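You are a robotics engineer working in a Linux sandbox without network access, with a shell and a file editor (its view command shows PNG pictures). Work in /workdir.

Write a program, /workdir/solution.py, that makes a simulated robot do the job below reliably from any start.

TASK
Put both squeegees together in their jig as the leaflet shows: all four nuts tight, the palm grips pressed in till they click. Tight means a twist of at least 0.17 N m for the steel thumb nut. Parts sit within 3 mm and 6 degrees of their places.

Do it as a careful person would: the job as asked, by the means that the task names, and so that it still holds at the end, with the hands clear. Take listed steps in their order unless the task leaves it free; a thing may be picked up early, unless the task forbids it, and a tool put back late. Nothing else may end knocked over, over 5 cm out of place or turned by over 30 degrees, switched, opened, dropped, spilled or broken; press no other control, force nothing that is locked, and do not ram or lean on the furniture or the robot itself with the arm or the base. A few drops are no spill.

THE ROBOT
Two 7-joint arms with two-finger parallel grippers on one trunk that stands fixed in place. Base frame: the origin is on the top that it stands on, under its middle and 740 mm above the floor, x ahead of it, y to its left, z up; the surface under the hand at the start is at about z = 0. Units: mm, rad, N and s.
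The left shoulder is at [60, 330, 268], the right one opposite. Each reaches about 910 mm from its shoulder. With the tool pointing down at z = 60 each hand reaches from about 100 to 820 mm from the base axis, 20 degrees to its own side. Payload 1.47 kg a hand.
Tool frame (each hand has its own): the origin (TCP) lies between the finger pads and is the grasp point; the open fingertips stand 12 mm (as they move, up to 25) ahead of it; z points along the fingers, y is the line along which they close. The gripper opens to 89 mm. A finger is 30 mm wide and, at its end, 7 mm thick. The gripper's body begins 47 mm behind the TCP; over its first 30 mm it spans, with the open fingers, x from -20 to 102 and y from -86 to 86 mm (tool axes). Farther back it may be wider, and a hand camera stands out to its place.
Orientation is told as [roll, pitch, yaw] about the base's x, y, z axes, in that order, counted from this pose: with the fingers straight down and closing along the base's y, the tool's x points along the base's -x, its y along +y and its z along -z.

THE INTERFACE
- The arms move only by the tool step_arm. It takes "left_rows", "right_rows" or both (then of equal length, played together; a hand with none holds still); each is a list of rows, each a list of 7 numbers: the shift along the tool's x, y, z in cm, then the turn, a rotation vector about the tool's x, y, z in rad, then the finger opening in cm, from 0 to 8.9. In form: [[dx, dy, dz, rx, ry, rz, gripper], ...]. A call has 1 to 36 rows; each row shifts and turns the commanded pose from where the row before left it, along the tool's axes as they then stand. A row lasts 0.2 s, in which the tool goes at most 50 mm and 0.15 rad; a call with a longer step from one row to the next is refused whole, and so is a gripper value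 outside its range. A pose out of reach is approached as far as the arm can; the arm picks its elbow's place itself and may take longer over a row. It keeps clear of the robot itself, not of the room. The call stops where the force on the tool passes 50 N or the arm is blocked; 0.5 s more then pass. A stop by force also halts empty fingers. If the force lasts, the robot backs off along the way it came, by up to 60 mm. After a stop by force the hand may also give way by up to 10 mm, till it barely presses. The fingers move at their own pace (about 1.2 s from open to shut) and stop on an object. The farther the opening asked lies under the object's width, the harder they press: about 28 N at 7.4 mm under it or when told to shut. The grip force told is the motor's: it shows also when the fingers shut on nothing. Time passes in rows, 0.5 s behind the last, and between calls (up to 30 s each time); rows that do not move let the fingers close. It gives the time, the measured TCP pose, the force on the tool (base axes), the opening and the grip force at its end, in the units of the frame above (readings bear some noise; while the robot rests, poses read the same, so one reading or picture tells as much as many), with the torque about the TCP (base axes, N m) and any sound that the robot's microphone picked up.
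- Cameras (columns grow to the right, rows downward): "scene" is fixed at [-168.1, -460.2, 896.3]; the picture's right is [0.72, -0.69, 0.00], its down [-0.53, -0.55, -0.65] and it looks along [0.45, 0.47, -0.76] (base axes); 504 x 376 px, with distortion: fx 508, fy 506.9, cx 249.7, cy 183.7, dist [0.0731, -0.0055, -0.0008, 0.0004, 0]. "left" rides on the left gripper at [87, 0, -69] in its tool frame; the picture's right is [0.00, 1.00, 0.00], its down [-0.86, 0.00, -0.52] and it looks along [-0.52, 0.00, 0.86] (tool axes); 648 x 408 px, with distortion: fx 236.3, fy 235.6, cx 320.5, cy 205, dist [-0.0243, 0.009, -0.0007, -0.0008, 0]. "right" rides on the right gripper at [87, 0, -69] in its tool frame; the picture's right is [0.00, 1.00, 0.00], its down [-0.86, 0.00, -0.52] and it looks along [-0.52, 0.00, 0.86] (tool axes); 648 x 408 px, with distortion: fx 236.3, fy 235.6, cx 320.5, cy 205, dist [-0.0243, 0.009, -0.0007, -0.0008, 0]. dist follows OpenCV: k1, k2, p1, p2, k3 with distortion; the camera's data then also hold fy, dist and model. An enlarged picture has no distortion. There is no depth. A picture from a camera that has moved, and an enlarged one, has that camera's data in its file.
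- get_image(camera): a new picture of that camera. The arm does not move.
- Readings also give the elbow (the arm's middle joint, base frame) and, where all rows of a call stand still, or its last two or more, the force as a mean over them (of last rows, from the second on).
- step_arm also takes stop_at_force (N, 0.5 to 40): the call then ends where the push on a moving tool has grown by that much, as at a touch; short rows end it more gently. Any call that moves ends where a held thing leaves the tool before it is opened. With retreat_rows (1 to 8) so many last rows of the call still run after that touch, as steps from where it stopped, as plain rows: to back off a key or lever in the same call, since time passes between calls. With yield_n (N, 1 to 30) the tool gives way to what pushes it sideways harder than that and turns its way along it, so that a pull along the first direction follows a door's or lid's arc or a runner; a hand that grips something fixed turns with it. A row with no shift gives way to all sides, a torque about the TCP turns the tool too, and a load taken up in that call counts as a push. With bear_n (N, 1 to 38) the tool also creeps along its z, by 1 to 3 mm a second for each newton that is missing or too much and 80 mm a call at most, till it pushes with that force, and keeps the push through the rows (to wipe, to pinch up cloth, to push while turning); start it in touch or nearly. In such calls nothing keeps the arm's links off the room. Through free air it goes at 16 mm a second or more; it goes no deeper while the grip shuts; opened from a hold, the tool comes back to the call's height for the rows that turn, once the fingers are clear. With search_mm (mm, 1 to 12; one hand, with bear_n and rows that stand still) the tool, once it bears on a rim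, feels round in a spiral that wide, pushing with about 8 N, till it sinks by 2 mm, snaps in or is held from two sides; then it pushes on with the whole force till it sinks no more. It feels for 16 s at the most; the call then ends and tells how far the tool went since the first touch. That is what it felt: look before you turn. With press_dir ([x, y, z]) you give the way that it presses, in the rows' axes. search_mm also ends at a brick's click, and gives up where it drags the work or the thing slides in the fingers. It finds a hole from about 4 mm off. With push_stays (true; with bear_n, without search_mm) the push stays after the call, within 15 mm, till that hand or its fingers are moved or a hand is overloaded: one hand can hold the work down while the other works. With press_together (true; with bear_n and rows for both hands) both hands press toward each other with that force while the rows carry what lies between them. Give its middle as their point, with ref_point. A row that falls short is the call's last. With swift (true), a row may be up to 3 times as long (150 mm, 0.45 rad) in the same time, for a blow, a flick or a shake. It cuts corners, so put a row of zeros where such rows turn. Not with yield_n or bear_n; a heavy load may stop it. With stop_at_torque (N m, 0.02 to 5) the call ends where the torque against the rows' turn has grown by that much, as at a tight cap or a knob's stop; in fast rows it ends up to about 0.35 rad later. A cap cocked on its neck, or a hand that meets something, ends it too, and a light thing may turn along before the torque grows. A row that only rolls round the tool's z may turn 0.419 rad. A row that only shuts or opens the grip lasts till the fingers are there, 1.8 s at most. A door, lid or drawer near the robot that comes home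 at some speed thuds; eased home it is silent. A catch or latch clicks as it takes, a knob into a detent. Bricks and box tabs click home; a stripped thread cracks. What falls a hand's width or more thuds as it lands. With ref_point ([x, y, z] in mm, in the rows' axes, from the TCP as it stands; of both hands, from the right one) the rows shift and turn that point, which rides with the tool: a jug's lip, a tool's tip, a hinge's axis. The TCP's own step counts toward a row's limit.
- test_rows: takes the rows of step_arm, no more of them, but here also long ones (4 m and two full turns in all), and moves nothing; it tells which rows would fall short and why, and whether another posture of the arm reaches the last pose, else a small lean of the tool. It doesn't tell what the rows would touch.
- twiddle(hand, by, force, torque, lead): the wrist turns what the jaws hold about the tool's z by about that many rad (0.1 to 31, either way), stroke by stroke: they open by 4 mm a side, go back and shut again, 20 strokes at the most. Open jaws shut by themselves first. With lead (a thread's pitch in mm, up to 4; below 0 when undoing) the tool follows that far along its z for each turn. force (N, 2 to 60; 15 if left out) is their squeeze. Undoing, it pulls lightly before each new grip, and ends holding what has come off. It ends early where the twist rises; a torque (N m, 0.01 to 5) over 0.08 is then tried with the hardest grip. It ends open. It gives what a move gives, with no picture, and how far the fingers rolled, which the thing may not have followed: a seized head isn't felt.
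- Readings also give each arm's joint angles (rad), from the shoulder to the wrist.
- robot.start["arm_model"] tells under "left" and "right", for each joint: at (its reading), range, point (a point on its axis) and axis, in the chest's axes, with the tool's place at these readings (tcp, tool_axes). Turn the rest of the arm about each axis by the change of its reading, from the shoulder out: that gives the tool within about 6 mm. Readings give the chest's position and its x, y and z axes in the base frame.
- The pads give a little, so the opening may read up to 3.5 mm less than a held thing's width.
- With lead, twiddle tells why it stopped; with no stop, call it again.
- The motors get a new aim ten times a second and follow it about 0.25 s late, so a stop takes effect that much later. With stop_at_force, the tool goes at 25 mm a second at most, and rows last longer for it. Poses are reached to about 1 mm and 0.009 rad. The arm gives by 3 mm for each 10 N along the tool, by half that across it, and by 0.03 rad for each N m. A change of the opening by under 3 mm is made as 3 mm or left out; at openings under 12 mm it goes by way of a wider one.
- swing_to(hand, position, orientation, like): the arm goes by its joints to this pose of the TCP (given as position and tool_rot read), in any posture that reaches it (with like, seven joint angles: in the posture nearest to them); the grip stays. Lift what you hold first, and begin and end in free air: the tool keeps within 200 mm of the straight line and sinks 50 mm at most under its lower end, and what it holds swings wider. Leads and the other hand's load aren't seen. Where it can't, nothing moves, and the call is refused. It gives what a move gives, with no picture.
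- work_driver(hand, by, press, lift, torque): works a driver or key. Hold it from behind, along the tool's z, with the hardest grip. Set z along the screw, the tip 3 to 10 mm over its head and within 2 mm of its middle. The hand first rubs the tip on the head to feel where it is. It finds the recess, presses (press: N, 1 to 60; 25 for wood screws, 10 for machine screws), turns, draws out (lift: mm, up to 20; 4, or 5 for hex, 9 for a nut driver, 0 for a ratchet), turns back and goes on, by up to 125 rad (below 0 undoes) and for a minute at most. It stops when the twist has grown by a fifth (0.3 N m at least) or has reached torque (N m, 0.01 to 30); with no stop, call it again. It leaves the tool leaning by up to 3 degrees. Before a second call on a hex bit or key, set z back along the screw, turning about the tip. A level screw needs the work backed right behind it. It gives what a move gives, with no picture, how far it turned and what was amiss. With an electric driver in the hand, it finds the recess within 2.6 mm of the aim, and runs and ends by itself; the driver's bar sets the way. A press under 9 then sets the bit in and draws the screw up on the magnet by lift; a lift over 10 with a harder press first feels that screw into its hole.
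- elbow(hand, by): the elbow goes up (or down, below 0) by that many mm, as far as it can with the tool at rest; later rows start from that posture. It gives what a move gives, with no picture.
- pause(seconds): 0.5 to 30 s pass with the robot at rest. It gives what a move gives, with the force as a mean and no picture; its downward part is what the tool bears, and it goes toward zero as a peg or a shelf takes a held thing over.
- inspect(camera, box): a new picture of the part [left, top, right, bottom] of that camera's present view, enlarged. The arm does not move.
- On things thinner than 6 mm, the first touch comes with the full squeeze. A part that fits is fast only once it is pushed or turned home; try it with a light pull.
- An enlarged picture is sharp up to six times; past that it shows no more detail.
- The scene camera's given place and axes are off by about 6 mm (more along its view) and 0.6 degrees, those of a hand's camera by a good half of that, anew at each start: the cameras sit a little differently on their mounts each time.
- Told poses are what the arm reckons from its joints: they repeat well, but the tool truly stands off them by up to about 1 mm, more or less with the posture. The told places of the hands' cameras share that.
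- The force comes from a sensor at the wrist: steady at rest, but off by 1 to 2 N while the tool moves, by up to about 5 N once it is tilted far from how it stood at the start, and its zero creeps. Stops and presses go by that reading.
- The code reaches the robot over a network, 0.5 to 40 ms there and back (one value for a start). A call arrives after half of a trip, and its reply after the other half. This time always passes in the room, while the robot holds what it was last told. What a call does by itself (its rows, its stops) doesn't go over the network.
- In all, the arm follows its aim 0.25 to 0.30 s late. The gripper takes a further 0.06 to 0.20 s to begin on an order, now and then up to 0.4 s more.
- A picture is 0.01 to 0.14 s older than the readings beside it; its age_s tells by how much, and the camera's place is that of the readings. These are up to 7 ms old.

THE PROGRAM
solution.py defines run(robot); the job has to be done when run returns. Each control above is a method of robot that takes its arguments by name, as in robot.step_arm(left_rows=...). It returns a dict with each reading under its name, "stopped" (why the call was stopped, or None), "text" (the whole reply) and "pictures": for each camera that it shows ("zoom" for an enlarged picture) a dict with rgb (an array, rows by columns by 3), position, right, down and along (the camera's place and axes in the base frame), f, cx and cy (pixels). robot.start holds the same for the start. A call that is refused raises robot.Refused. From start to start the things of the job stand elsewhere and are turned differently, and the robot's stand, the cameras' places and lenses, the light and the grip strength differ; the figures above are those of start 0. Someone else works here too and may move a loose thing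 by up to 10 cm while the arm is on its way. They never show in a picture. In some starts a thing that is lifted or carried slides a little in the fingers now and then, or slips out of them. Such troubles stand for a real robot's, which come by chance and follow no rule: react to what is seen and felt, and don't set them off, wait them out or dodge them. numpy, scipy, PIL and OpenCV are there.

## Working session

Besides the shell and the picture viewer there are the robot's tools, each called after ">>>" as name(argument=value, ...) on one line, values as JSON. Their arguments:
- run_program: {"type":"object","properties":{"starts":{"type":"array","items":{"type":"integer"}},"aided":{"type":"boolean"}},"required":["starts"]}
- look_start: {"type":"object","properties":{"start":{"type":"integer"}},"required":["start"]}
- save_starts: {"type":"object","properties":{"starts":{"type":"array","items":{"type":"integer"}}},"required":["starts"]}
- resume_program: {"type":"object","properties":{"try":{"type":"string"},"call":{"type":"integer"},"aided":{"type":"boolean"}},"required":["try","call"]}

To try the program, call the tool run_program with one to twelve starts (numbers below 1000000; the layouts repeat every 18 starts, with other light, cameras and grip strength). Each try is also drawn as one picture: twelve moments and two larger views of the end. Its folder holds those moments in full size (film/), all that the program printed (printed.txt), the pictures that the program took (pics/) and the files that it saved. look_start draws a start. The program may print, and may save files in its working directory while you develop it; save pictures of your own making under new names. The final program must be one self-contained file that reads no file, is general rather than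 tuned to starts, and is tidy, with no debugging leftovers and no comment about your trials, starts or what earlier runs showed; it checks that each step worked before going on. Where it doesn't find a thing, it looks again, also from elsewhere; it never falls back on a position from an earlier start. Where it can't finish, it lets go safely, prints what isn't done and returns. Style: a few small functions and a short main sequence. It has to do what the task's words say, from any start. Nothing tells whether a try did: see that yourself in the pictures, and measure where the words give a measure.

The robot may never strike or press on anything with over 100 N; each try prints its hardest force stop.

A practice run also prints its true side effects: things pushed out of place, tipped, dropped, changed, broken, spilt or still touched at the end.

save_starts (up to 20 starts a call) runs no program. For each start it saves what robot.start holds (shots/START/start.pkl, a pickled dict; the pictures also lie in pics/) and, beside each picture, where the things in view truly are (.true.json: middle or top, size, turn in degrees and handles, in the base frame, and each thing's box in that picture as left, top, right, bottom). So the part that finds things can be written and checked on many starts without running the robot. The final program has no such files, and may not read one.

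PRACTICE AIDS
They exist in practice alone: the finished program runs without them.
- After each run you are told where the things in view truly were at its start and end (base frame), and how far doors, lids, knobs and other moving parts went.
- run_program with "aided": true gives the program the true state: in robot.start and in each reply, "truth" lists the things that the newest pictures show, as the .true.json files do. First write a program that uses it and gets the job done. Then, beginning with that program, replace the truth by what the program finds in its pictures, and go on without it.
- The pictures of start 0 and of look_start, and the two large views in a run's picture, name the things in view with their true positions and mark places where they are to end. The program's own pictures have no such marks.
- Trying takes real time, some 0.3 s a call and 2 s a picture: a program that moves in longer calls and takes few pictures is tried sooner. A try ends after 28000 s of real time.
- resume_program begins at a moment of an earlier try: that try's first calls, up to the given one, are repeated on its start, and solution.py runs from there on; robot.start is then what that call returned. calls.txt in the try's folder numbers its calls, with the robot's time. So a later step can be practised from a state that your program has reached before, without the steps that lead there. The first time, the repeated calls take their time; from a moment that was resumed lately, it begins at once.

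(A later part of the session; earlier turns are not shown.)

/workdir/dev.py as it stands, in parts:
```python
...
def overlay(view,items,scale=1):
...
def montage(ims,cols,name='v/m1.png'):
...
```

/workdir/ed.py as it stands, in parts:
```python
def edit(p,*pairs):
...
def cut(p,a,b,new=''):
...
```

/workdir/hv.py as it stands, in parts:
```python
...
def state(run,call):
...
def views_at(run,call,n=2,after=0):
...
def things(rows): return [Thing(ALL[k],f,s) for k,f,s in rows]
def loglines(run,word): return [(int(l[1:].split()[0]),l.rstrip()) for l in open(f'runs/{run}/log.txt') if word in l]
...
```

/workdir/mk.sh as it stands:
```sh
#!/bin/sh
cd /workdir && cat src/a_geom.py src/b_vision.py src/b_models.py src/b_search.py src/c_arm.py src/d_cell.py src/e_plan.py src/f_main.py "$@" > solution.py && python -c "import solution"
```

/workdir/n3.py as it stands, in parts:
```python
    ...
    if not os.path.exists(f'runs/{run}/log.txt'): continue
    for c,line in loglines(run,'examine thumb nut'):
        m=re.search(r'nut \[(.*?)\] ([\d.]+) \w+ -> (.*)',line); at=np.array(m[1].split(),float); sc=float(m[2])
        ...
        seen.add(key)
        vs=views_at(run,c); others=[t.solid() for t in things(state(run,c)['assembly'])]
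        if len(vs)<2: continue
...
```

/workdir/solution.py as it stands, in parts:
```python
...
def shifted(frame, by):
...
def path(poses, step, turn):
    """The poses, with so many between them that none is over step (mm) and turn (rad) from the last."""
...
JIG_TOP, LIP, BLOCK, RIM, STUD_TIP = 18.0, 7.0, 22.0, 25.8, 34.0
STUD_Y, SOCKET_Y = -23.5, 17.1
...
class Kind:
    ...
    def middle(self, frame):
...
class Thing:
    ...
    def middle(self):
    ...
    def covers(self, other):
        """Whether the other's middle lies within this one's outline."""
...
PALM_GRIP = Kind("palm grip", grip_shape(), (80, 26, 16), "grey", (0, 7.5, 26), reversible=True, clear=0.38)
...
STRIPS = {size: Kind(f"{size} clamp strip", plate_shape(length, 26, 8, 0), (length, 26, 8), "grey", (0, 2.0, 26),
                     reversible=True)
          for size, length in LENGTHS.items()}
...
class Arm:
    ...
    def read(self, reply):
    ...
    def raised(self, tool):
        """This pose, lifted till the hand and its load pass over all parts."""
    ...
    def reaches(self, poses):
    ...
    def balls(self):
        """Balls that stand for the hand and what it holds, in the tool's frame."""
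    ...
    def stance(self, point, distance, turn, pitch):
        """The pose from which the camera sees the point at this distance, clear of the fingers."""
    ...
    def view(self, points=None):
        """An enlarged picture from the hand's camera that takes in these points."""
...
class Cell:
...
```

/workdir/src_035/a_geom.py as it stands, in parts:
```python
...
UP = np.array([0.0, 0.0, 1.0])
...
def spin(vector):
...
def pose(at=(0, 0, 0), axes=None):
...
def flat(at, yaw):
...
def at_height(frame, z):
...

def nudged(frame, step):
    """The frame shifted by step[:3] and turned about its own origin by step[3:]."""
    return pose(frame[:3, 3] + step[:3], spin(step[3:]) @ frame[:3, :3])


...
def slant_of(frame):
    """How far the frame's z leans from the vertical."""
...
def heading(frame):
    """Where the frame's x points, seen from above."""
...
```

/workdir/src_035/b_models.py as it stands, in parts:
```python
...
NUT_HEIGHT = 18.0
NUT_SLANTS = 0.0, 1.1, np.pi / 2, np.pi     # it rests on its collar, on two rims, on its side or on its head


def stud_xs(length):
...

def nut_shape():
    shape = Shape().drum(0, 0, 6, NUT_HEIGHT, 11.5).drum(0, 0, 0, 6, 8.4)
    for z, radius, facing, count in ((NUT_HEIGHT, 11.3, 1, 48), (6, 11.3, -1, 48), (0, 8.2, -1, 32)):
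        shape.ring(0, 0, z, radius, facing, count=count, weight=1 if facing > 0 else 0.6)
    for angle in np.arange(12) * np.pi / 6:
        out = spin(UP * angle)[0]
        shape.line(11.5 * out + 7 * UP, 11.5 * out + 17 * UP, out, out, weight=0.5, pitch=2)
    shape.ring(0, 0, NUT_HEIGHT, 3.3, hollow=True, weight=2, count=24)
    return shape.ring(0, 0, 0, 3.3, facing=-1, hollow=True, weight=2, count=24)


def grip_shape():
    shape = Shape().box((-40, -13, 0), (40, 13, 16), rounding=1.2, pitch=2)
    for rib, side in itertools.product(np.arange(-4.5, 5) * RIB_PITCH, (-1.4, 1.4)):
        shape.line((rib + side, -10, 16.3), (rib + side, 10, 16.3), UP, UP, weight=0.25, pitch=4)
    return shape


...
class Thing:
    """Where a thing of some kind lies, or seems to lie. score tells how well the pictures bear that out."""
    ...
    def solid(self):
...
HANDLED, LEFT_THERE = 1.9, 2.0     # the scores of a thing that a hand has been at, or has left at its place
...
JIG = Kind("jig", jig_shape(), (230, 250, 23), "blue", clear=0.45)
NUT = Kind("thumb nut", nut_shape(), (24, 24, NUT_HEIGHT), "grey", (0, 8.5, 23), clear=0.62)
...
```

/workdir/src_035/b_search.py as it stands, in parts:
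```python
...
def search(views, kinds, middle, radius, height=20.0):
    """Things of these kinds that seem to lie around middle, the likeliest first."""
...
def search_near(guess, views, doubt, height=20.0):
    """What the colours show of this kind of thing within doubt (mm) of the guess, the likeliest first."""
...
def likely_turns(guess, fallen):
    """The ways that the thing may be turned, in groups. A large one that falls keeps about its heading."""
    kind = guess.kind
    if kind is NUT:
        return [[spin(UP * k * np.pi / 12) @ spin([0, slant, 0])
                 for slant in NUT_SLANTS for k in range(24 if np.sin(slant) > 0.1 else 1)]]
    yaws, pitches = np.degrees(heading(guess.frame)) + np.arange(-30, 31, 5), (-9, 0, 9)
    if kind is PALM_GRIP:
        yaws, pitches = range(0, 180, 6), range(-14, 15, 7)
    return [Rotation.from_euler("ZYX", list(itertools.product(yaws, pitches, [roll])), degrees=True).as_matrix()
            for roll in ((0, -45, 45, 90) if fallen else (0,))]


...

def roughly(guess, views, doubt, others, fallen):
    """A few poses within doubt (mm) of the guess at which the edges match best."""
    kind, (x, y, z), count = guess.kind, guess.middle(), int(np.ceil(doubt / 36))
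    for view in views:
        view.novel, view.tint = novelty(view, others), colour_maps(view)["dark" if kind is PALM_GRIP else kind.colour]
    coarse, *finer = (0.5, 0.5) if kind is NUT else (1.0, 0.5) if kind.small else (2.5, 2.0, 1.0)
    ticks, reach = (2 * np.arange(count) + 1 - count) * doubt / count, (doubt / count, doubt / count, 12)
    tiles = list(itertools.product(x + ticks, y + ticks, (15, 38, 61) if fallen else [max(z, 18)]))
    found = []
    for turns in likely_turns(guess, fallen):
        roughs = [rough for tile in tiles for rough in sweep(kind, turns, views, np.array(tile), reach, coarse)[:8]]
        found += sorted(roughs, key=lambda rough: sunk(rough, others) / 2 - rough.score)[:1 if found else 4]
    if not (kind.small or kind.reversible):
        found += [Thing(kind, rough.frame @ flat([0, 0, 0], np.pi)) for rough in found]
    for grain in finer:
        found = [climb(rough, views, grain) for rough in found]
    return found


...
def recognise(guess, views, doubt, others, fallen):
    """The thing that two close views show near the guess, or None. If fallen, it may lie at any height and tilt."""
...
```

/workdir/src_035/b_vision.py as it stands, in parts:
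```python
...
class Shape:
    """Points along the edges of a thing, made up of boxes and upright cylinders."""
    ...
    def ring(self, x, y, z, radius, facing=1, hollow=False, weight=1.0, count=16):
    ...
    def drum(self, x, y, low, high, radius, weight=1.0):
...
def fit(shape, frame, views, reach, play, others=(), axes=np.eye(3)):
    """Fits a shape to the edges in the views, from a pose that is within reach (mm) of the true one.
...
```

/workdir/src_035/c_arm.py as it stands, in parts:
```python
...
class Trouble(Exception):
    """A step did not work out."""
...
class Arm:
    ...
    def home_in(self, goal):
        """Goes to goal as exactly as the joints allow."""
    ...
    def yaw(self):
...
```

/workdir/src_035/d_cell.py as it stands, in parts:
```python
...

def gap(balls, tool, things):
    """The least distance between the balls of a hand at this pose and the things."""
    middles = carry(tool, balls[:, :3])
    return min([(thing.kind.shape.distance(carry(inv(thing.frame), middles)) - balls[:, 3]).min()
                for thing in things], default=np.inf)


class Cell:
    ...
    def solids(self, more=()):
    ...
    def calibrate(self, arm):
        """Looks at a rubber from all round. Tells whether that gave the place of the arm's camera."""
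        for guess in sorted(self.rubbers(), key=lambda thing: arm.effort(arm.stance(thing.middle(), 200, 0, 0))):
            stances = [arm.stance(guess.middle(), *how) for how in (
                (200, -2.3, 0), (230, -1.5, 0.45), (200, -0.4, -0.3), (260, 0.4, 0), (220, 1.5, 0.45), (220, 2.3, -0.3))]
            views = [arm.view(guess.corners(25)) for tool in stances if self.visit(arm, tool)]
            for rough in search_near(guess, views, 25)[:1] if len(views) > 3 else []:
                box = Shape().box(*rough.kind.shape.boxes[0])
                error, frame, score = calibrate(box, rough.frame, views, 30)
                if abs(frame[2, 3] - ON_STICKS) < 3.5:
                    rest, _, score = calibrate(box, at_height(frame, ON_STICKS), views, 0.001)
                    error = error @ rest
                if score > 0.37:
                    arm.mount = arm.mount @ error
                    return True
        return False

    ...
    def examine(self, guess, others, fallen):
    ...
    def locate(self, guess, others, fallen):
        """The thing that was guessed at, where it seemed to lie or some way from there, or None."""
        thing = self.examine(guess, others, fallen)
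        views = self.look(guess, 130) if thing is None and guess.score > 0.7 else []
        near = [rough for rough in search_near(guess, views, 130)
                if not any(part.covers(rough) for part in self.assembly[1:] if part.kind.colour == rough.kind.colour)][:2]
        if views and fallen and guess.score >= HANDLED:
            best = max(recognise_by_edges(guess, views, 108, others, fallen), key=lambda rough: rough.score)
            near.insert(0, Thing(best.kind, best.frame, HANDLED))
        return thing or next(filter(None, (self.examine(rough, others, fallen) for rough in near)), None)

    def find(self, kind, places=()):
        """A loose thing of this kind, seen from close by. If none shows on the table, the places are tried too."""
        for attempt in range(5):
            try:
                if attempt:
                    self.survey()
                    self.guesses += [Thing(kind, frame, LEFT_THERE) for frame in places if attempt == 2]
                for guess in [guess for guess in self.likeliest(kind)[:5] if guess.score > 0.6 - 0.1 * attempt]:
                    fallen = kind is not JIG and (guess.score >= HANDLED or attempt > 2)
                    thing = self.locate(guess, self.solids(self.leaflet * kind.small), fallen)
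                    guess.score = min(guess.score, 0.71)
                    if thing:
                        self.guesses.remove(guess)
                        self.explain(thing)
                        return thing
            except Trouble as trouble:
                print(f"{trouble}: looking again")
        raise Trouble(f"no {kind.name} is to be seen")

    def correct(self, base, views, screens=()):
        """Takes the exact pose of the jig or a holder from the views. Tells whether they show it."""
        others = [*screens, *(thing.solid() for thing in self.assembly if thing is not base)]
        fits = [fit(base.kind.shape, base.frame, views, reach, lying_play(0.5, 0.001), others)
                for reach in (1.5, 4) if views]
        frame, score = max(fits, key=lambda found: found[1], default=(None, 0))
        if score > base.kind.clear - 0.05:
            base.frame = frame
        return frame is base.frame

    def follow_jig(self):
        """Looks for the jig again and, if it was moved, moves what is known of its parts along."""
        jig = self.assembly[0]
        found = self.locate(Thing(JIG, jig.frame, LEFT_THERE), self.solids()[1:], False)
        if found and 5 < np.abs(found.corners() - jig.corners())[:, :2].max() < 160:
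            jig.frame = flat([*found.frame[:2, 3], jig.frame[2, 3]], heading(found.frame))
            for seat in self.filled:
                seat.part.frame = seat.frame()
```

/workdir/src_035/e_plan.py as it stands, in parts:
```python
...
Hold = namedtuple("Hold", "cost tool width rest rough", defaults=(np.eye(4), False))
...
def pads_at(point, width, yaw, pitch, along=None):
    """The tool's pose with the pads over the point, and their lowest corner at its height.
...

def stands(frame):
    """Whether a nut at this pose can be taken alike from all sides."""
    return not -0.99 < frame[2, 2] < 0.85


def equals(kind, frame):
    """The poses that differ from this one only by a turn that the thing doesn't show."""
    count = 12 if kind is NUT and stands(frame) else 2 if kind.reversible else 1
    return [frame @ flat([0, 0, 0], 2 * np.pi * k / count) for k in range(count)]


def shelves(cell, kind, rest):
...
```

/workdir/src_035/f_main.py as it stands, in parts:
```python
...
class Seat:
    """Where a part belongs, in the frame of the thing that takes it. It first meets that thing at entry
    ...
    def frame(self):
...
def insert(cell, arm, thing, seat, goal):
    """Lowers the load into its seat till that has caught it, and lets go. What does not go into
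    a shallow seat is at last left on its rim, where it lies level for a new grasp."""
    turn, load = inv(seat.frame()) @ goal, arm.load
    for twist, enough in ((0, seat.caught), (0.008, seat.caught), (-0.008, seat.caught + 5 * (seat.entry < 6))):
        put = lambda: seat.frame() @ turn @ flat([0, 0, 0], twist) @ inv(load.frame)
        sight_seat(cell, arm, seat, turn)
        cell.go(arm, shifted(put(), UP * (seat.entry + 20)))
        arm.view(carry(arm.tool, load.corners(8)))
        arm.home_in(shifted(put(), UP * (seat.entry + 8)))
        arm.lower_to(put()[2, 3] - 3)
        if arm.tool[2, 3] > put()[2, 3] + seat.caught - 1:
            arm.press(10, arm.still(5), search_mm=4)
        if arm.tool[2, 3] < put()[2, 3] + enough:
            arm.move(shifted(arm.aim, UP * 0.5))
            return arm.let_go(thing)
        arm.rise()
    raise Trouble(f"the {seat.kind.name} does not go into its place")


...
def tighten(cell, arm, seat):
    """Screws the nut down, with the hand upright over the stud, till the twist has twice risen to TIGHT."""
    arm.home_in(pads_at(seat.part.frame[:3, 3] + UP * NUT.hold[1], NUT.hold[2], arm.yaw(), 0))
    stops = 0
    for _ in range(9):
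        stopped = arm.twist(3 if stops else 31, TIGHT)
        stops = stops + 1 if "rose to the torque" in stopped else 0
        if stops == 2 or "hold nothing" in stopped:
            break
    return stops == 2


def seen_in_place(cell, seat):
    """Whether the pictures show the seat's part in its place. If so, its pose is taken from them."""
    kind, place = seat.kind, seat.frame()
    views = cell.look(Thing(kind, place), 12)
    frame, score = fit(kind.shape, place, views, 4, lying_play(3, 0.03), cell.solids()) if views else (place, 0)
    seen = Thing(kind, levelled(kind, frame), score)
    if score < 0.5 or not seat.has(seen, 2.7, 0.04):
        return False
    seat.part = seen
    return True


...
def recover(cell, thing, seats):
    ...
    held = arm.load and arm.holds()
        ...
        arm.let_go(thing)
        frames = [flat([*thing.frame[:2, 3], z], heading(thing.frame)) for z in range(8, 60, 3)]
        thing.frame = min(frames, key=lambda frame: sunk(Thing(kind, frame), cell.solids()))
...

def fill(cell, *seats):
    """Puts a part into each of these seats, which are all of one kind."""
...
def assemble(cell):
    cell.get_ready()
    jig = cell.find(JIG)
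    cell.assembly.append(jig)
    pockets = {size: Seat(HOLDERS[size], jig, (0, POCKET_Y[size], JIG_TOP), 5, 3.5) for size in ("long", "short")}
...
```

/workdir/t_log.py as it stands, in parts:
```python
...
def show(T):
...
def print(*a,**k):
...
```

```bash
cd /workdir && cat ed.py && cat > e2.py <<'E'
from ed import *
edit('src/a_geom.py',('''def nudged(frame, step):''','''def laid_flat(frame, z):
    return flat([*frame[:2, 3], z], heading(frame))


def nudged(frame, step):'''))
edit('src/b_search.py',('''        return [[spin(UP * k * np.pi / 12) @ spin([0, slant, 0])
                 for slant in NUT_SLANTS for k in range(24 if np.sin(slant) > 0.1 else 1)]]''',
'''        return [[spin(UP * k * np.pi / 12) @ spin([0, slant, 0])
                 for slant in NUT_SLANTS + NUT_LEANS * fallen for k in range(24 if np.sin(slant) > 0.1 else 1)]]'''))
edit('src/b_models.py',('''on its side or on its head
''','''on its side or on its head
NUT_LEANS = 0.55, 1.9, 2.4                  # or leans on something
'''))
edit('src/d_cell.py',('''                print(f"{trouble}: looking again")
        raise Trouble(f"no {kind.name} is to be seen")
''','''                print(f"{trouble}: looking again")
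        thing = next(filter(None, self.comb(kind)), None) if kind.small else None
        if thing is None:
            raise Trouble(f"no {kind.name} is to be seen")
        return thing

    def comb(self, kind):
        """What close looks show on each bit of the jig, where a small grey thing doesn't stand out."""
        for x, y in itertools.product(range(-88, 89, 44), repeat=2):
            guess = Thing(kind, self.assembly[0].frame @ pose([x, y, 30]), HANDLED)
            yield self.examine(guess, self.solids(self.leaflet), True)
'''),
('''jig.frame = flat([*found.frame[:2, 3], jig.frame[2, 3]], heading(found.frame))''','''jig.frame = laid_flat(found.frame, 0)'''))
edit('src/f_main.py',('''        if arm.tool[2, 3] > put()[2, 3] + seat.caught - 1:
''','''        if seat.kind is NUT or arm.tool[2, 3] > put()[2, 3] + seat.caught - 1:
'''),
('''    arm.home_in(pads_at(seat.part.frame[:3, 3] + UP * NUT.hold[1], NUT.hold[2], arm.yaw(), 0))
''','''    nut = at_height(seat.part.frame, max(seat.part.frame[2, 3], seat.frame()[2, 3] + 1))
    arm.home_in(pads_at(nut[:3, 3] + UP * NUT.hold[1], NUT.hold[2], arm.yaw(), 0))
'''),
('''If so, its pose is taken from them."""''','''If so, they tell just where it lies."""'''),
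('''    seat.part = seen
''','''    seat.part = Thing(kind, laid_flat(seen.frame, place[2, 3]), score)
'''),
('''frames = [flat([*thing.frame[:2, 3], z], heading(thing.frame)) for z in range(8, 60, 3)]''','''frames = [laid_flat(thing.frame, z) for z in range(8, 60, 3)]'''),
('''    jig = cell.find(JIG)
''','''    jig = Thing(JIG, laid_flat(cell.find(JIG).frame, 0))
'''))
E
python e2.py && ./mk.sh && awk 'length>120 {print FILENAME":"FNR": "length": "$0}' src/*.py
```

```text
def edit(p,*pairs):
    s=open(p).read()
    for a,b in pairs:
        assert s.count(a)==1,(p,a,s.count(a))
        s=s.replace(a,b)
    open(p,'w').write(s)
def cut(p,a,b,new=''):
    s=open(p).read(); i=s.index(a); j=s.index(b,i) if b else len(s); open(p,'w').write(s[:i]+new+s[j:])
src/b_search.py:142: 122:         cv2.polylines(image, list(np.int32(ends)), False, 0.4, int(2.5 * view.f / np.linalg.norm(frame[:3, 3] - eye)) + 1)
src/b_search.py:300: 121:     return max((thing for thing in found if thing.score > guess.kind.clear), key=lambda thing: thing.score, default=None)
src/d_cell.py:47: 121:             if all(gap(arm.balls(), tool, self.leaflet) > least for tool in path(poses, 30, 0.2)) and arm.reaches(poses):
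src/d_cell.py:115: 121:                 (200, -2.3, 0), (230, -1.5, 0.45), (200, -0.4, -0.3), (260, 0.4, 0), (220, 1.5, 0.45), (220, 2.3, -0.3))]
src/d_cell.py:135: 127:             sides = [arm.raised(shifted(tool, k * (50 * tool[:3, 1] if thing.kind in (NUT, JIG) else aside))) for k in (-1, 1)]
src/d_cell.py:154: 122:                 if not any(part.covers(rough) for part in self.assembly[1:] if part.kind.colour == rough.kind.colour)][:2]
src/e_plan.py:50: 121:         return [Hold(cost, profile.frame @ pads_at([0, 0, 8 + 6 * pitch], profile.width, 0, pitch, along), profile.width)
src/e_plan.py:62: 121:     """The ways to take a plate aside that leans or is hemmed in: by both its edges, or by the faces of the upper one."""
src/e_plan.py:72: 126:             for x, yaw in itertools.product((0, -0.25 * length, 0.25 * length, 18 - length / 2, length / 2 - 18), (0, np.pi)):
src/e_plan.py:166: 123:         x, y, _ = min((thing.middle() - [*arm.shoulder, 0] for arm in cell.arms), key=np.linalg.norm) @ thing.frame[:3, :3]
src/f_main.py:290: 121:     fill(cell, *[Seat(PALM_GRIP, holder, (0, SOCKET_Y, BLOCK), 4, 3.3, press_till_click) for holder in holders.values()])
```

```bash
cd /workdir && cat > e3.py <<'E'
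from ed import *
edit('src/b_search.py',
('''        return [[spin(UP * k * np.pi / 12) @ spin([0, slant, 0])
                 for slant in NUT_SLANTS + NUT_LEANS * fallen for k in range(24 if np.sin(slant) > 0.1 else 1)]]''',
'''        slants = NUT_SLANTS + NUT_LEANS if fallen else NUT_SLANTS
        return [[spin(UP * k * np.pi / 12) @ spin([0, slant, 0])
                 for slant in slants for k in range(24 if np.sin(slant) > 0.1 else 1)]]'''),
('''        cv2.polylines(image, list(np.int32(ends)), False, 0.4, int(2.5 * view.f / np.linalg.norm(frame[:3, 3] - eye)) + 1)
''','''        thickness = int(2.5 * view.f / np.linalg.norm(frame[:3, 3] - eye)) + 1
        cv2.polylines(image, list(np.int32(ends)), False, 0.4, thickness)
'''),
('''    return max((thing for thing in found if thing.score > guess.kind.clear), key=lambda thing: thing.score, default=None)
''','''    clear = [thing for thing in found if thing.score > guess.kind.clear]
    return max(clear, key=lambda thing: thing.score, default=None)
'''))
edit('src/d_cell.py',
('''            if all(gap(arm.balls(), tool, self.leaflet) > least for tool in path(poses, 30, 0.2)) and arm.reaches(poses):
''','''            clear = all(gap(arm.balls(), tool, self.leaflet) > least for tool in path(poses, 30, 0.2))
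            if clear and arm.reaches(poses):
'''),
('''            stances = [arm.stance(guess.middle(), *how) for how in (
                (200, -2.3, 0), (230, -1.5, 0.45), (200, -0.4, -0.3), (260, 0.4, 0), (220, 1.5, 0.45), (220, 2.3, -0.3))]
''','''            stances = [arm.stance(guess.middle(), *how) for how in ALL_ROUND]
'''),
('''def gap(balls, tool, things):''','''# The stances (distance, turn, pitch) from which a camera is measured
ALL_ROUND = (200, -2.3, 0), (230, -1.5, 0.45), (200, -0.4, -0.3), (260, 0.4, 0), (220, 1.5, 0.45), (220, 2.3, -0.3)


def gap(balls, tool, things):'''),
('''            sides = [arm.raised(shifted(tool, k * (50 * tool[:3, 1] if thing.kind in (NUT, JIG) else aside))) for k in (-1, 1)]
''','''            step = 50 * tool[:3, 1] if thing.kind in (NUT, JIG) else aside
            sides = [arm.raised(shifted(tool, k * step)) for k in (-1, 1)]
'''),
('''        near = [rough for rough in search_near(guess, views, 130)
                if not any(part.covers(rough) for part in self.assembly[1:] if part.kind.colour == rough.kind.colour)][:2]
''','''        alike = [part for part in self.assembly[1:] if part.kind.colour == guess.kind.colour]
        near = [rough for rough in search_near(guess, views, 130) if not any(part.covers(rough) for part in alike)][:2]
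'''))
edit('src/e_plan.py',
('''        return [Hold(cost, profile.frame @ pads_at([0, 0, 8 + 6 * pitch], profile.width, 0, pitch, along), profile.width)
''','''        width = profile.width
        return [Hold(cost, profile.frame @ pads_at([0, 0, 8 + 6 * pitch], width, 0, pitch, along), width)
'''),
('''"""The ways to take a plate aside that leans or is hemmed in: by both its edges, or by the faces of the upper one."""''','''"""The ways to take a leaning or hemmed-in plate aside: by both its edges, or by the faces of the upper one."""'''),
('''            for x, yaw in itertools.product((0, -0.25 * length, 0.25 * length, 18 - length / 2, length / 2 - 18), (0, np.pi)):
''','''            for x, yaw in itertools.product((0, -length / 4, length / 4, 18 - length / 2, length / 2 - 18), (0, np.pi)):
'''),
('''        x, y, _ = min((thing.middle() - [*arm.shoulder, 0] for arm in cell.arms), key=np.linalg.norm) @ thing.frame[:3, :3]
''','''        outward = min((thing.middle() - [*arm.shoulder, 0] for arm in cell.arms), key=np.linalg.norm)
        x, y, _ = outward @ thing.frame[:3, :3]
'''))
edit('src/f_main.py',
('''    fill(cell, *[Seat(PALM_GRIP, holder, (0, SOCKET_Y, BLOCK), 4, 3.3, press_till_click) for holder in holders.values()])
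''','''    fill(cell, *[Seat(PALM_GRIP, holder, (0, SOCKET_Y, BLOCK), 4, 3.3, press_till_click)
                 for holder in holders.values()])
'''))
E
python e3.py && ./mk.sh && awk 'length>120 {print FILENAME":"FNR": "length": "$0}' src/*.py; python lint.py; grep -n "#" solution.py | grep -v -- '-----' | cut -c1-170; head -12 solution.py
```

```text
unused local box along
unused local seen_from side
unused local fit loose
unused local misses error
unused local misses place
unused local identify points
unused local novelty tangents
unused local novelty shown
unused local sweep total
unused local climb sizes
unused local likely_turns yaws
unused local likely_turns pitches
unused local mirage core
unused local mirage dark
unused local roughly coarse
unused local roughly reach
unused local roughly turns
unused local roughly grain
unused local gap middles
unused local survey x
unused local survey y
unused local look distance
unused local look step
unused local locate alike
unused local correct others
unused local small_holds width
unused local small_holds rest
unused local exact_holds y
unused local exact_holds height
unused local exact_holds width
unused local plan places
unused local free_shifts holds
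unused local slides merit
unused local slides worn
undefined set() unused {'holder_shape', 'plate_shape'}
unused methods []
long lines [] lines 1774
110:        self.edges = np.zeros((0, 14))    # point, tangent, the two faces' normals, rounding, weight
360:# Each thing's frame lies in the middle of its underside, x along it, y towards its back.
366:ON_STICKS = 15.0        # the height at which the rubbers are laid out
367:RIB_PITCH = 7.4         # on a palm grip's top
369:NUT_SLANTS = 0.0, 1.1, np.pi / 2, np.pi     # it rests on its collar, on two rims, on its side or on its head
370:NUT_LEANS = 0.55, 1.9, 2.4                  # or leans on something
403:        for left in (-x - 5.25, x):     # only the end walls tell which way round the jig stands
465:HANDLED, LEFT_THERE = 1.9, 2.0     # the scores of a thing that a hand has been at, or has left at its place
468:LEAFLET_FACE = pose([0, -15, 0], spin([-0.46, 0, 0]))       # it leans back from the strip that is seen of its foot
480:PLATES = [*RUBBERS.values(), *STRIPS.values()]      # alike on both faces
497:    glaring = above(plain[1] - plain[2], 68, 20) * (plain[0] > plain[1] - 5)     # orange in too much light
521:    maps["blue"] = cv2.morphologyEx(maps["blue"], cv2.MORPH_CLOSE, np.ones((9, 9)))     # over the pockets' walls
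789:WRIST = -247.0          # where the wrist bends, along the tool's z
790:TRAVEL_HEIGHT = 108.0   # of the TCP
791:FREE_HEIGHT = 72.0      # above which there are no parts
792:FOOT = 76.0             # the radius that a hand has to keep from each arm's first axis
1052:# The stances (distance, turn, pitch) from which a camera is measured
1066:        self.busy = None       # the arm that is not at rest
1067:        self.guesses = []      # where loose things seem to lie
1069:        self.assembly = []     # the jig, then the parts that are in their places
1070:        self.filled = []       # the seats of those parts
1071:        self.clearings = []    # where the rubbers lay: free room once they are taken
1072:        self.bad_grasps = []   # poses of the tool that did not work out
1073:        self.slid = []         # where things lay when they were slid, and how that was done
1262:# tool is in the thing's frame, rest is the thing's pose when set aside. A rough hold lets it turn in the fingers.
1267:# Of the things that can be turned over between the pads: the turn that brings y to the line of the fingers,
1268:# their width along it, their corners across it (half breadth, height), and the heights at which the pads may bear.
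1423:    if kind is NUT and stands(thing.frame):     # one of its grasps is to lie straight towards the nearer arm's foot
1470:TIGHT = 0.26    # N m, with a margin over what is asked
1471:TRIES = 12      # for each part
1482:        self.jammed = False     # whether its part is to be taken out again, not pressed once more
import itertools
from collections import defaultdict, namedtuple

import cv2
import numpy as np
from numpy.lib.stride_tricks import sliding_window_view
from scipy.optimize import least_squares
from scipy.spatial.transform import Rotation

UP = np.array([0.0, 0.0, 1.0])
FINGERS_DOWN = np.diag([-1.0, 1.0, -1.0])
```

```bash
cd /workdir && sed -e "s/for c,line in loglines(run,'examine thumb nut'):/for c,line in [x for x in loglines(run,'examine thumb nut') if re.search(r'\\\\] (1.9|2.0) ',x[1])]:/" -e "s/state(run,c)\['assembly'\])/state(run,c)['assembly']+state(run,c)['leaflet'])/" n3.py > n6.py && grep -n "loglines\|others=" n6.py && (timeout 550 python n6.py 029 0 > v/n6a.txt 2>&1 & timeout 550 python n6.py 029 1 > v/n6b.txt 2>&1; wait; cat v/n6a.txt v/n6b.txt | cut -c1-220)
```

```text
8:    for c,line in [x for x in loglines(run,'examine thumb nut') if re.search(r'\] (1.9|2.0) ',x[1])]:
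13:        vs=views_at(run,c); others=[t.solid() for t in things(state(run,c)['assembly']+state(run,c)['leaflet'])]
029_start2 779 [ 394. -329.   22.] 2.0 old [ 409.1 -328.4   18.7] y178.9 lean[ -1.7 -90. ] sc 0.77 | tr | new [ 399.9 -328.4   20. ] slant 90 sc 0.75 [ 408.9 -328.4   20. ]
029_start8 520 [ 264. -509.   70.] 1.9 old None | new [ 259.4 -527.4   22.2] slant 77 sc 0.70 [ 259.3 -536.2   20.2]
27 6.025424992596662
029_start14 579 [ 394. -398.   23.] 2.0 old [ 414.1 -399.    14.8] y174.8 lean[ -5.7 -62.8] sc 0.80 | tr | new [ 405.9 -398.2   18.4] slant 54 sc 0.79 [ 413.2 -398.8   13.1]
029_start14 667 [ 236. -384.   17.] 2.0 old None | new [ 249.7 -359.7   17.3] slant 0 sc 0.92 [ 249.7 -359.7    8.3]
029_start17 496 [ 325. -385.   14.] 1.9 old [ 327.3 -385.8    8.6] y-73.4 sc 0.81 | true d[0.3 0.2 0.6]  | new [ 326.  -385.5   17.6] slant 9 sc 0.83 [ 324.7 -385.     8.7]
029_start17 656 [ 185. -143.   23.] 2.0 old None | new [ 214.3 -164.    42.1] slant 102 sc 0.66 [ 214.6 -155.2   44. ]
31 5.882687799392208
```

```bash
cd /workdir && cat > n7.py <<'E'
import os,sys; os.environ['OMP_NUM_THREADS']='1'
from hv import *
import dev,time
def tell(t): return f"{t.middle().round(1)} slant {np.degrees(slant_of(t.frame)):.0f} sc {t.score:.2f}" if t else None
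cases=[('029_start17',496,[325,-385,14],1.9),('029_start14',579,[394,-398,23],2.0),('029_start17',656,[185,-143,23],2.0),('029_start8',520,[264,-509,70],1.9),('035_start731',566,[295,-79,60],2.0),('035_start731',658,[295,-79,60],2.0),('035_start731',749,[295,-78,51],2.0)]
for run,c,at,sc in cases[int(sys.argv[1])::2]:
    st=state(run,c); others=[t.solid() for t in things(st['assembly'])+things(st['leaflet'])]; vs=views_at(run,c)
    for leans in ((),(1.9,2.4),(0.55,1.9,2.4)):
        dev.NUT_LEANS=leans
        print(run,c,leans,tell(recognise(Thing(NUT,flat(np.array(at)-[0,0,9],0),sc),vs,22,others,True)),flush=True)
E
(python n7.py 0 > v/a.txt & python n7.py 1 > v/b.txt; wait; cat v/a.txt v/b.txt); grep -E "LANDED|nut" runs/029_start17/log.txt | awk '{n=substr($1,2)+0} n>=640 && n<=700' | cut -c1-200;  grep -E "LANDED|nut" runs/029_start8/log.txt | awk '{n=substr($1,2)+0} n>=500 && n<=545' | cut -c1-200
```

```text
029_start17 496 () [ 327.2 -385.8   17.4] slant 0 sc 0.83
029_start17 496 (1.9, 2.4) [ 327.2 -385.8   17.4] slant 0 sc 0.83
029_start17 496 (0.55, 1.9, 2.4) [ 326.  -385.5   17.6] slant 9 sc 0.83
029_start17 656 () None
029_start17 656 (1.9, 2.4) [ 214.3 -164.    42.1] slant 102 sc 0.66
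029_start17 656 (0.55, 1.9, 2.4) [ 214.3 -164.    42.1] slant 102 sc 0.66
035_start731 566 () None
035_start731 566 (1.9, 2.4) [308.3 -99.3  53.1] slant 99 sc 0.71
035_start731 566 (0.55, 1.9, 2.4) [308.3 -99.3  53.1] slant 99 sc 0.71
035_start731 749 () None
035_start731 749 (1.9, 2.4) [309.6 -99.3  54. ] slant 102 sc 0.78
035_start731 749 (0.55, 1.9, 2.4) [309.6 -99.3  54. ] slant 102 sc 0.78
029_start14 579 () [ 405.9 -398.2   18.4] slant 54 sc 0.79
029_start14 579 (1.9, 2.4) [ 405.9 -398.2   18.4] slant 54 sc 0.79
029_start14 579 (0.55, 1.9, 2.4) [ 405.9 -398.2   18.4] slant 54 sc 0.79
029_start8 520 () [ 259.4 -527.4   22.2] slant 77 sc 0.70
029_start8 520 (1.9, 2.4) [ 259.4 -527.4   22.2] slant 77 sc 0.70
029_start8 520 (0.55, 1.9, 2.4) [ 259.4 -527.4   22.2] slant 77 sc 0.70
035_start731 658 () None
035_start731 658 (1.9, 2.4) [308.6 -99.8  54.1] slant 107 sc 0.70
035_start731 658 (0.55, 1.9, 2.4) [308.6 -99.8  54.1] slant 107 sc 0.70
[643 948s] LANDED thumb nut left at [ 185. -143.   23.] true {'centre': [147.0, -144.0, 12.0], 'size': [24.0, 24.0, 18.0], 'yaw': -94.0, 'tilt': 90, 'foot_top_z': [-5.0, 28.0]}
[651 953s] LANDEDVIEW thumb nut [147.0, -144.0, 12.0] -94.0 90
[651 953s] FIND thumb nut
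[656 957s] examine thumb nut [ 185. -143.   23.] 2.0 left -> None
[670 1015s] examine thumb nut [ 202. -181.    8.] 1.9 left -> None
[675 1022s] examine thumb nut [ 150. -142.   16.] 0.96 left -> [ 138.5 -142.9   12.8] y-3.2 lean[ 5.  89.9] sc 0.75 | true d[0.5 0.6 0.8] y-94.0 tilt90
[691 1052s] FIND thumb nut
[698 1064s] examine thumb nut [ 389. -230.   21.] 2.0 right -> [ 388.4 -227.1    7.6] y5.9 sc 0.83 | true d[ 0.4 -0.1 -0.4] y165.0 tilt0
[505 736s] FIND thumb nut
[510 740s] examine thumb nut [ 343. -450.   23.] 2.0 right -> None
[520 782s] examine thumb nut [ 264. -509.   70.] 1.9 right -> None
[525 788s] examine thumb nut [ 354. -459.   16.] 0.95 right -> [ 360.2 -463.4   15.7] y166.7 lean[-14.5 -61.3] sc 0.73 | true d[-0.6 -0.6  0.8] y133.0 tilt56
[541 815s] FIND thumb nut
```

```bash
cd /workdir && cat > n8.py <<'E'
import os,sys; os.environ['OMP_NUM_THREADS']='1'
from hv import *
import dev
ims=[]
dev.NUT_LEANS=(1.9,2.4)
for run,c,at,sc in [('029_start17',656,[185,-143,23],2.0),('029_start8',520,[264,-509,70],1.9)]:
    st=state(run,c); others=[t.solid() for t in things(st['assembly'])+things(st['leaflet'])]; vs=views_at(run,c)
    t=recognise(Thing(NUT,flat(np.array(at)-[0,0,9],0),sc),vs,22,others,True)
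    ims+=[overlay(v,[t.solid()]) for v in vs]
montage(ims,2)
E
python n8.py
```

```text
(no output)
```

View /workdir/v/m1.png

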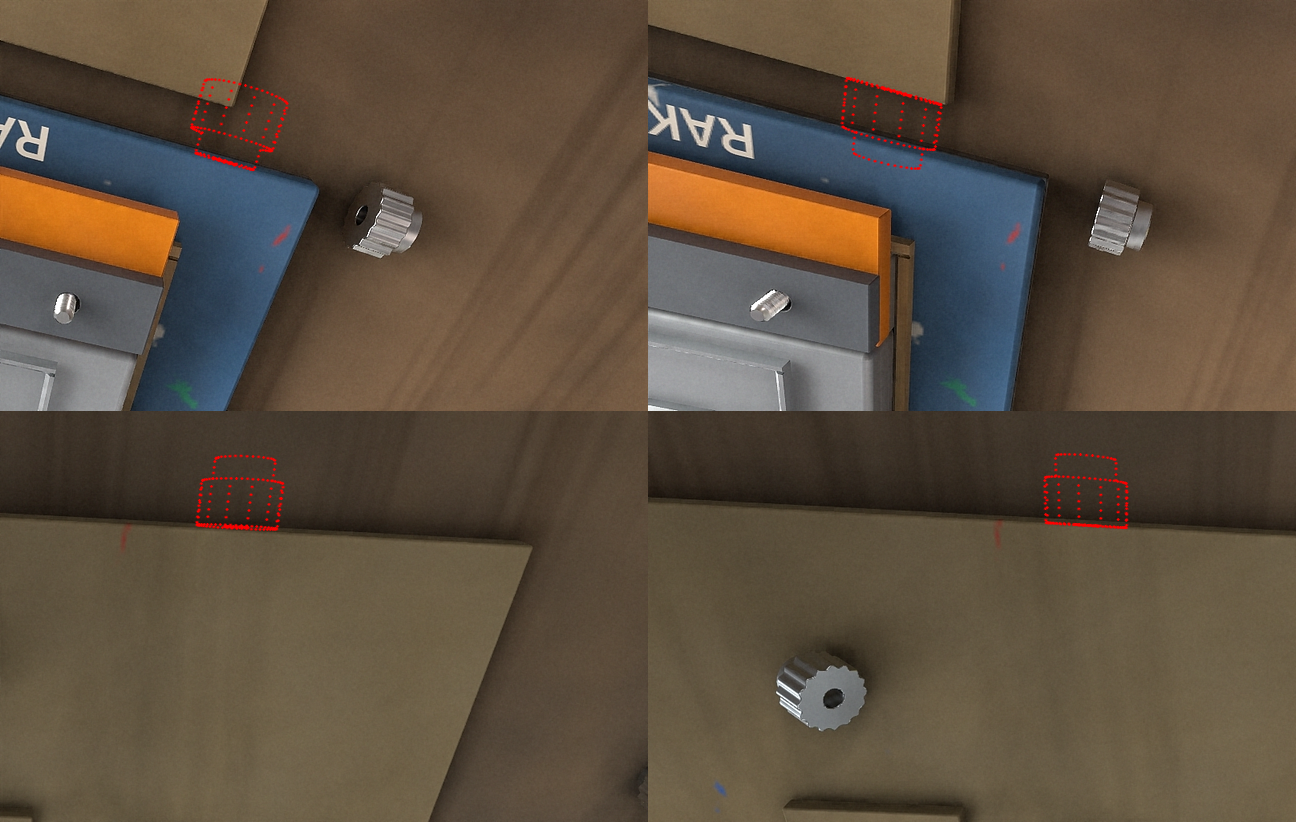

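```bash
cd /workdir && cat > n9.py <<'E'
import os,sys; os.environ['OMP_NUM_THREADS']='1'
from hv import *
import dev
S=Shape().drum(0, 0, 6, NUT_HEIGHT, 11.5).drum(0, 0, 0, 6, 8.4)
for angle in np.arange(12) * np.pi / 6:
    out = spin(UP * angle)[0]; S.line(11.5 * out + 7 * UP, 11.5 * out + 17 * UP, out, out, weight=0.5, pitch=2)
def sides(frame,vs,others): return fit(S,frame,vs,0,[0.01]*3+[1e-4]*3,others)[1]
R=[]
for run in sorted(d[5:] for p in ('020','023','026','029','032','035') for d in glob.glob(f'runs/{p}_*')):
    if not os.path.exists(f'runs/{run}/views.pkl'): continue
    for c,line in loglines(run,'examine thumb nut'):
        m=re.search(r'-> \[(.*?)\] y(\S+) lean\[(.*?)\]( INV)? sc (\S+)(.*)',line)
        if not m: continue
        lean=np.radians(np.array(m[3].split(),float)); fr=pose(np.array(m[1].split(),float),spin([*lean,0])@spin(UP*np.radians(float(m[2]))))
        if stands(fr): continue
        try: vs=views_at(run,c); others=[t.solid() for t in things(state(run,c)['assembly'])]
        except Exception as e: continue
        R.append((round(sides(fr,vs,others),2),run,c,fr[:3,3].round(),round(np.degrees(slant_of(fr))),m[5],m[6][:30]))
R.sort(key=lambda r:r[0]); print(len(R),np.percentile([r[0] for r in R],[5,25,50,75]))
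for r in R[:14]: print(r)
dev.NUT_LEANS=(1.9,2.4)
for run,c,at,sc in [('029_start17',656,[185,-143,23],2.0),('029_start8',520,[264,-509,70],1.9),('035_start731',566,[295,-79,60],2.0)]:
    st=state(run,c); others=[t.solid() for t in things(st['assembly'])+things(st['leaflet'])]; vs=views_at(run,c)
    t=recognise(Thing(NUT,flat(np.array(at)-[0,0,9],0),sc),vs,22,others,True); print(run,t.score,sides(t.frame,vs,others))
E
python n9.py
```

```text
63 [0.52 0.56 0.59 0.62]
(np.float64(0.2), '023_start3', 933, array([ 292., -158.,   43.]), 90, '0.62', ' | true d[  7.5 -80.3 -13.9] y')
(np.float64(0.51), '029_start2', 779, array([ 409., -328.,   19.]), 90, '0.77', ' | true d[ 0.1  0.8 -1.3] y89.')
(np.float64(0.52), '020_start368', 607, array([147., 202.,  12.]), 90, '0.70', '')
(np.float64(0.52), '023_start4', 844, array([ 414., -279.,   17.]), 63, '0.68', ' | true d[1.2 0.2 2.3] y80.0 t')
(np.float64(0.52), '023_start8', 760, array([ 361., -466.,   15.]), 63, '0.70', ' | true d[-0.2 -1.   0.1] y118')
(np.float64(0.52), '023_start8', 1201, array([148., 204.,  12.]), 90, '0.85', ' | true d[ 0.6 -0.4  0.9] y78.')
(np.float64(0.52), '029_start14', 579, array([ 414., -399.,   15.]), 63, '0.80', ' | true d[-0.9 -0.3 -0.2] y31.')
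(np.float64(0.53), '029_start8', 525, array([ 360., -463.,   16.]), 63, '0.73', ' | true d[-0.6 -0.6  0.8] y133')
(np.float64(0.53), '029_start8', 746, array([151., 154.,  12.]), 90, '0.81', ' | true d[ 0.3 -0.2 -0.1] y-10')
(np.float64(0.53), '035_start728', 663, array([362., 308.,  16.]), 63, '0.75', '')
(np.float64(0.54), '020_start375', 687, array([ 360., -462.,   15.]), 63, '0.68', '')
(np.float64(0.56), '023_start15', 534, array([ 154., -454.,   12.]), 90, '0.75', ' | true d[-0.1  0.1  1.2] y89.')
(np.float64(0.56), '029_start6', 654, array([ 413., -398.,   15.]), 63, '0.83', ' | true d[ 0.2  0.1 -0. ] y148')
(np.float64(0.56), '029_start8', 693, array([147., 202.,  13.]), 90, '0.79', ' | true d[ 0.5 -0.7  1.8] y79.')
029_start17 0.6606350414882732 0.2574071141865945
029_start8 0.6982912636424994 0.23313592814085263
035_start731 0.7087418471962447 0.6149407350539532
```

```bash
cd /workdir && cat > e4.py <<'E'
from ed import *
cut('src/b_models.py','def nut_shape():','def grip_shape():','''def nut_sides():
    shape = Shape().drum(0, 0, 6, NUT_HEIGHT, 11.5).drum(0, 0, 0, 6, 8.4)
    for angle in np.arange(12) * np.pi / 6:
        out = spin(UP * angle)[0]
        shape.line(11.5 * out + 7 * UP, 11.5 * out + 17 * UP, out, out, weight=0.5, pitch=2)
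    return shape


def nut_shape():
    shape = nut_sides()
    for z, radius, facing, count in ((NUT_HEIGHT, 11.3, 1, 48), (6, 11.3, -1, 48), (0, 8.2, -1, 32)):
        shape.ring(0, 0, z, radius, facing, count=count, weight=1 if facing > 0 else 0.6)
    shape.ring(0, 0, NUT_HEIGHT, 3.3, hollow=True, weight=2, count=24)
    return shape.ring(0, 0, 0, 3.3, facing=-1, hollow=True, weight=2, count=24)


''')
edit('src/b_models.py',('NUT_LEANS = 0.55, 1.9, 2.4                  #','NUT_LEANS = 1.9, 2.4                        #'))
cut('src/e_plan.py','def stands(frame):','def equals(kind, frame):')
edit('src/b_search.py',('''def roughly(guess''','''def stands(frame):
    """Whether a nut at this pose stands on one of its ends, so that it is alike from all sides."""
    return not -0.99 < frame[2, 2] < 0.85


def knurled(frame, views, others):
    """The share of a lying nut's knurls that show. Its rims alone look like any straight edge."""
    return fit(nut_sides(), frame, views, 0, np.repeat([0.01, 0.0001], 3), others)[1]


def roughly(guess'''),
('''        if kind is PALM_GRIP:
            frame = max(''','''        if kind is NUT and not stands(frame):
            score -= 2 * max(0, 0.42 - knurled(frame, views, others))
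        if kind is PALM_GRIP:
            frame = max('''))
E
python e4.py && ./mk.sh && python lint.py | grep -v "unused local"; sed -i 's/for leans in ((),(1.9,2.4),(0.55,1.9,2.4))/for leans in ((1.9,2.4),)/' n7.py; (python n7.py 0 > v/a.txt & python n7.py 1 > v/b.txt; wait; cat v/a.txt v/b.txt)
sed -i "s/state(run,c)\['assembly'\])/state(run,c)['assembly']+state(run,c)['leaflet'])/" n3.py; (timeout 500 python n3.py 035 0 > v/n6a.txt 2>&1 & timeout 500 python n3.py 035 1 > v/n6b.txt 2>&1; wait; cat v/n6a.txt v/n6b.txt | cut -c1-220)
```

```text
undefined set() unused {'plate_shape', 'holder_shape'}
unused methods []
long lines [] lines 1786
029_start17 496 (1.9, 2.4) [ 327.2 -385.8   17.4] slant 0 sc 0.83
029_start17 656 (1.9, 2.4) None
035_start731 566 (1.9, 2.4) [308.3 -99.3  53.1] slant 99 sc 0.71
035_start731 749 (1.9, 2.4) [309.6 -99.3  54. ] slant 102 sc 0.78
029_start14 579 (1.9, 2.4) [ 405.9 -398.2   18.4] slant 54 sc 0.79
029_start8 520 (1.9, 2.4) None
035_start731 658 (1.9, 2.4) [308.6 -99.8  54.1] slant 107 sc 0.70
035_start722 411 [388. 261.  19.] 2.0 old [385.2 260.3   8.2] y57.8 sc 0.86 | new [385.1 261.1  17.2] slant 0 sc 0.83 [385.1 261.1   8.2]
035_start728 800 [119. 255.  16.] 1.9 old [130.3 255.3  13.1] y178.1 lean[ -3.1 -89.9] sc 0.67 | new [120.6 255.6  12.7] slant 90 sc 0.62 [129.6 255.9  12.7]
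61 3.987621186209507
035_start721 495 [ 390. -201.   16.] 2.0 old [ 389.7 -200.4    8.3] y-48.8 sc 0.89 | new [ 390.3 -201.1   17.4] slant 0 sc 0.88 [ 390.3 -201.1    8.4]
035_start731 566 [295. -79.  60.] 2.0 old None | new [308.3 -99.3  53.1] slant 99 sc 0.71 [299.8 -96.9  54.4]
45 3.640232451756795
```

```bash
cd /workdir && cat > e5.py <<'E'
s=open('src/a_geom.py').read()
doc='''"""Puts two squeegees together in their jig: holders, rubbers, clamp strips, thumb nuts and palm grips.

The hands' cameras find each part by its colour and edges. The arm that suits it takes it, sights its seat,
feels it in, makes it fast and checks it. After a mishap the part is looked for again and the step is repeated.
"""
'''
if not s.startswith('"""'): open('src/a_geom.py','w').write(doc+s)
E
python e5.py && ./mk.sh && cat > n10.py <<'E'
import os; os.environ['OMP_NUM_THREADS']='1'
from hv import *
import dev,types
run='035_start731'; st=state(run,749)
cell=Cell.__new__(Cell); cell.assembly=things(st['assembly']); cell.leaflet=things(st['leaflet']); cell.guesses=[]; cell.survey=lambda:None
vs=views_at(run,749); asked=[]
def look(t,d):
    asked.append(t.middle().round()); return vs if np.linalg.norm(t.middle()[:2]-[300,-88])<42 else []
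cell.look=look
t=cell.find(NUT); print(len(asked),asked[-1],t.middle(),t.score)
cell.look=lambda t,d:[]
for k in (PALM_GRIP,STRIPS['long']):
    try: cell.find(k)
    except Trouble as e: print(e)
E
python n10.py; cp -r src src_036; cp solution.py sol_036.py; head -8 solution.py; grep -n "open(\|pickle\|imwrite\|truth" solution.py
```

```text
7 [327. -76.  38.] [309.65 -99.1   53.48] 0.8080390128964974
no palm grip is to be seen
no long clamp strip is to be seen
"""Puts two squeegees together in their jig: holders, rubbers, clamp strips, thumb nuts and palm grips.

The hands' cameras find each part by its colour and edges. The arm that suits it takes it, sights its seat,
feels it in, makes it fast and checks it. After a mishap the part is looked for again and the step is repeated.
"""
import itertools
from collections import defaultdict, namedtuple
```

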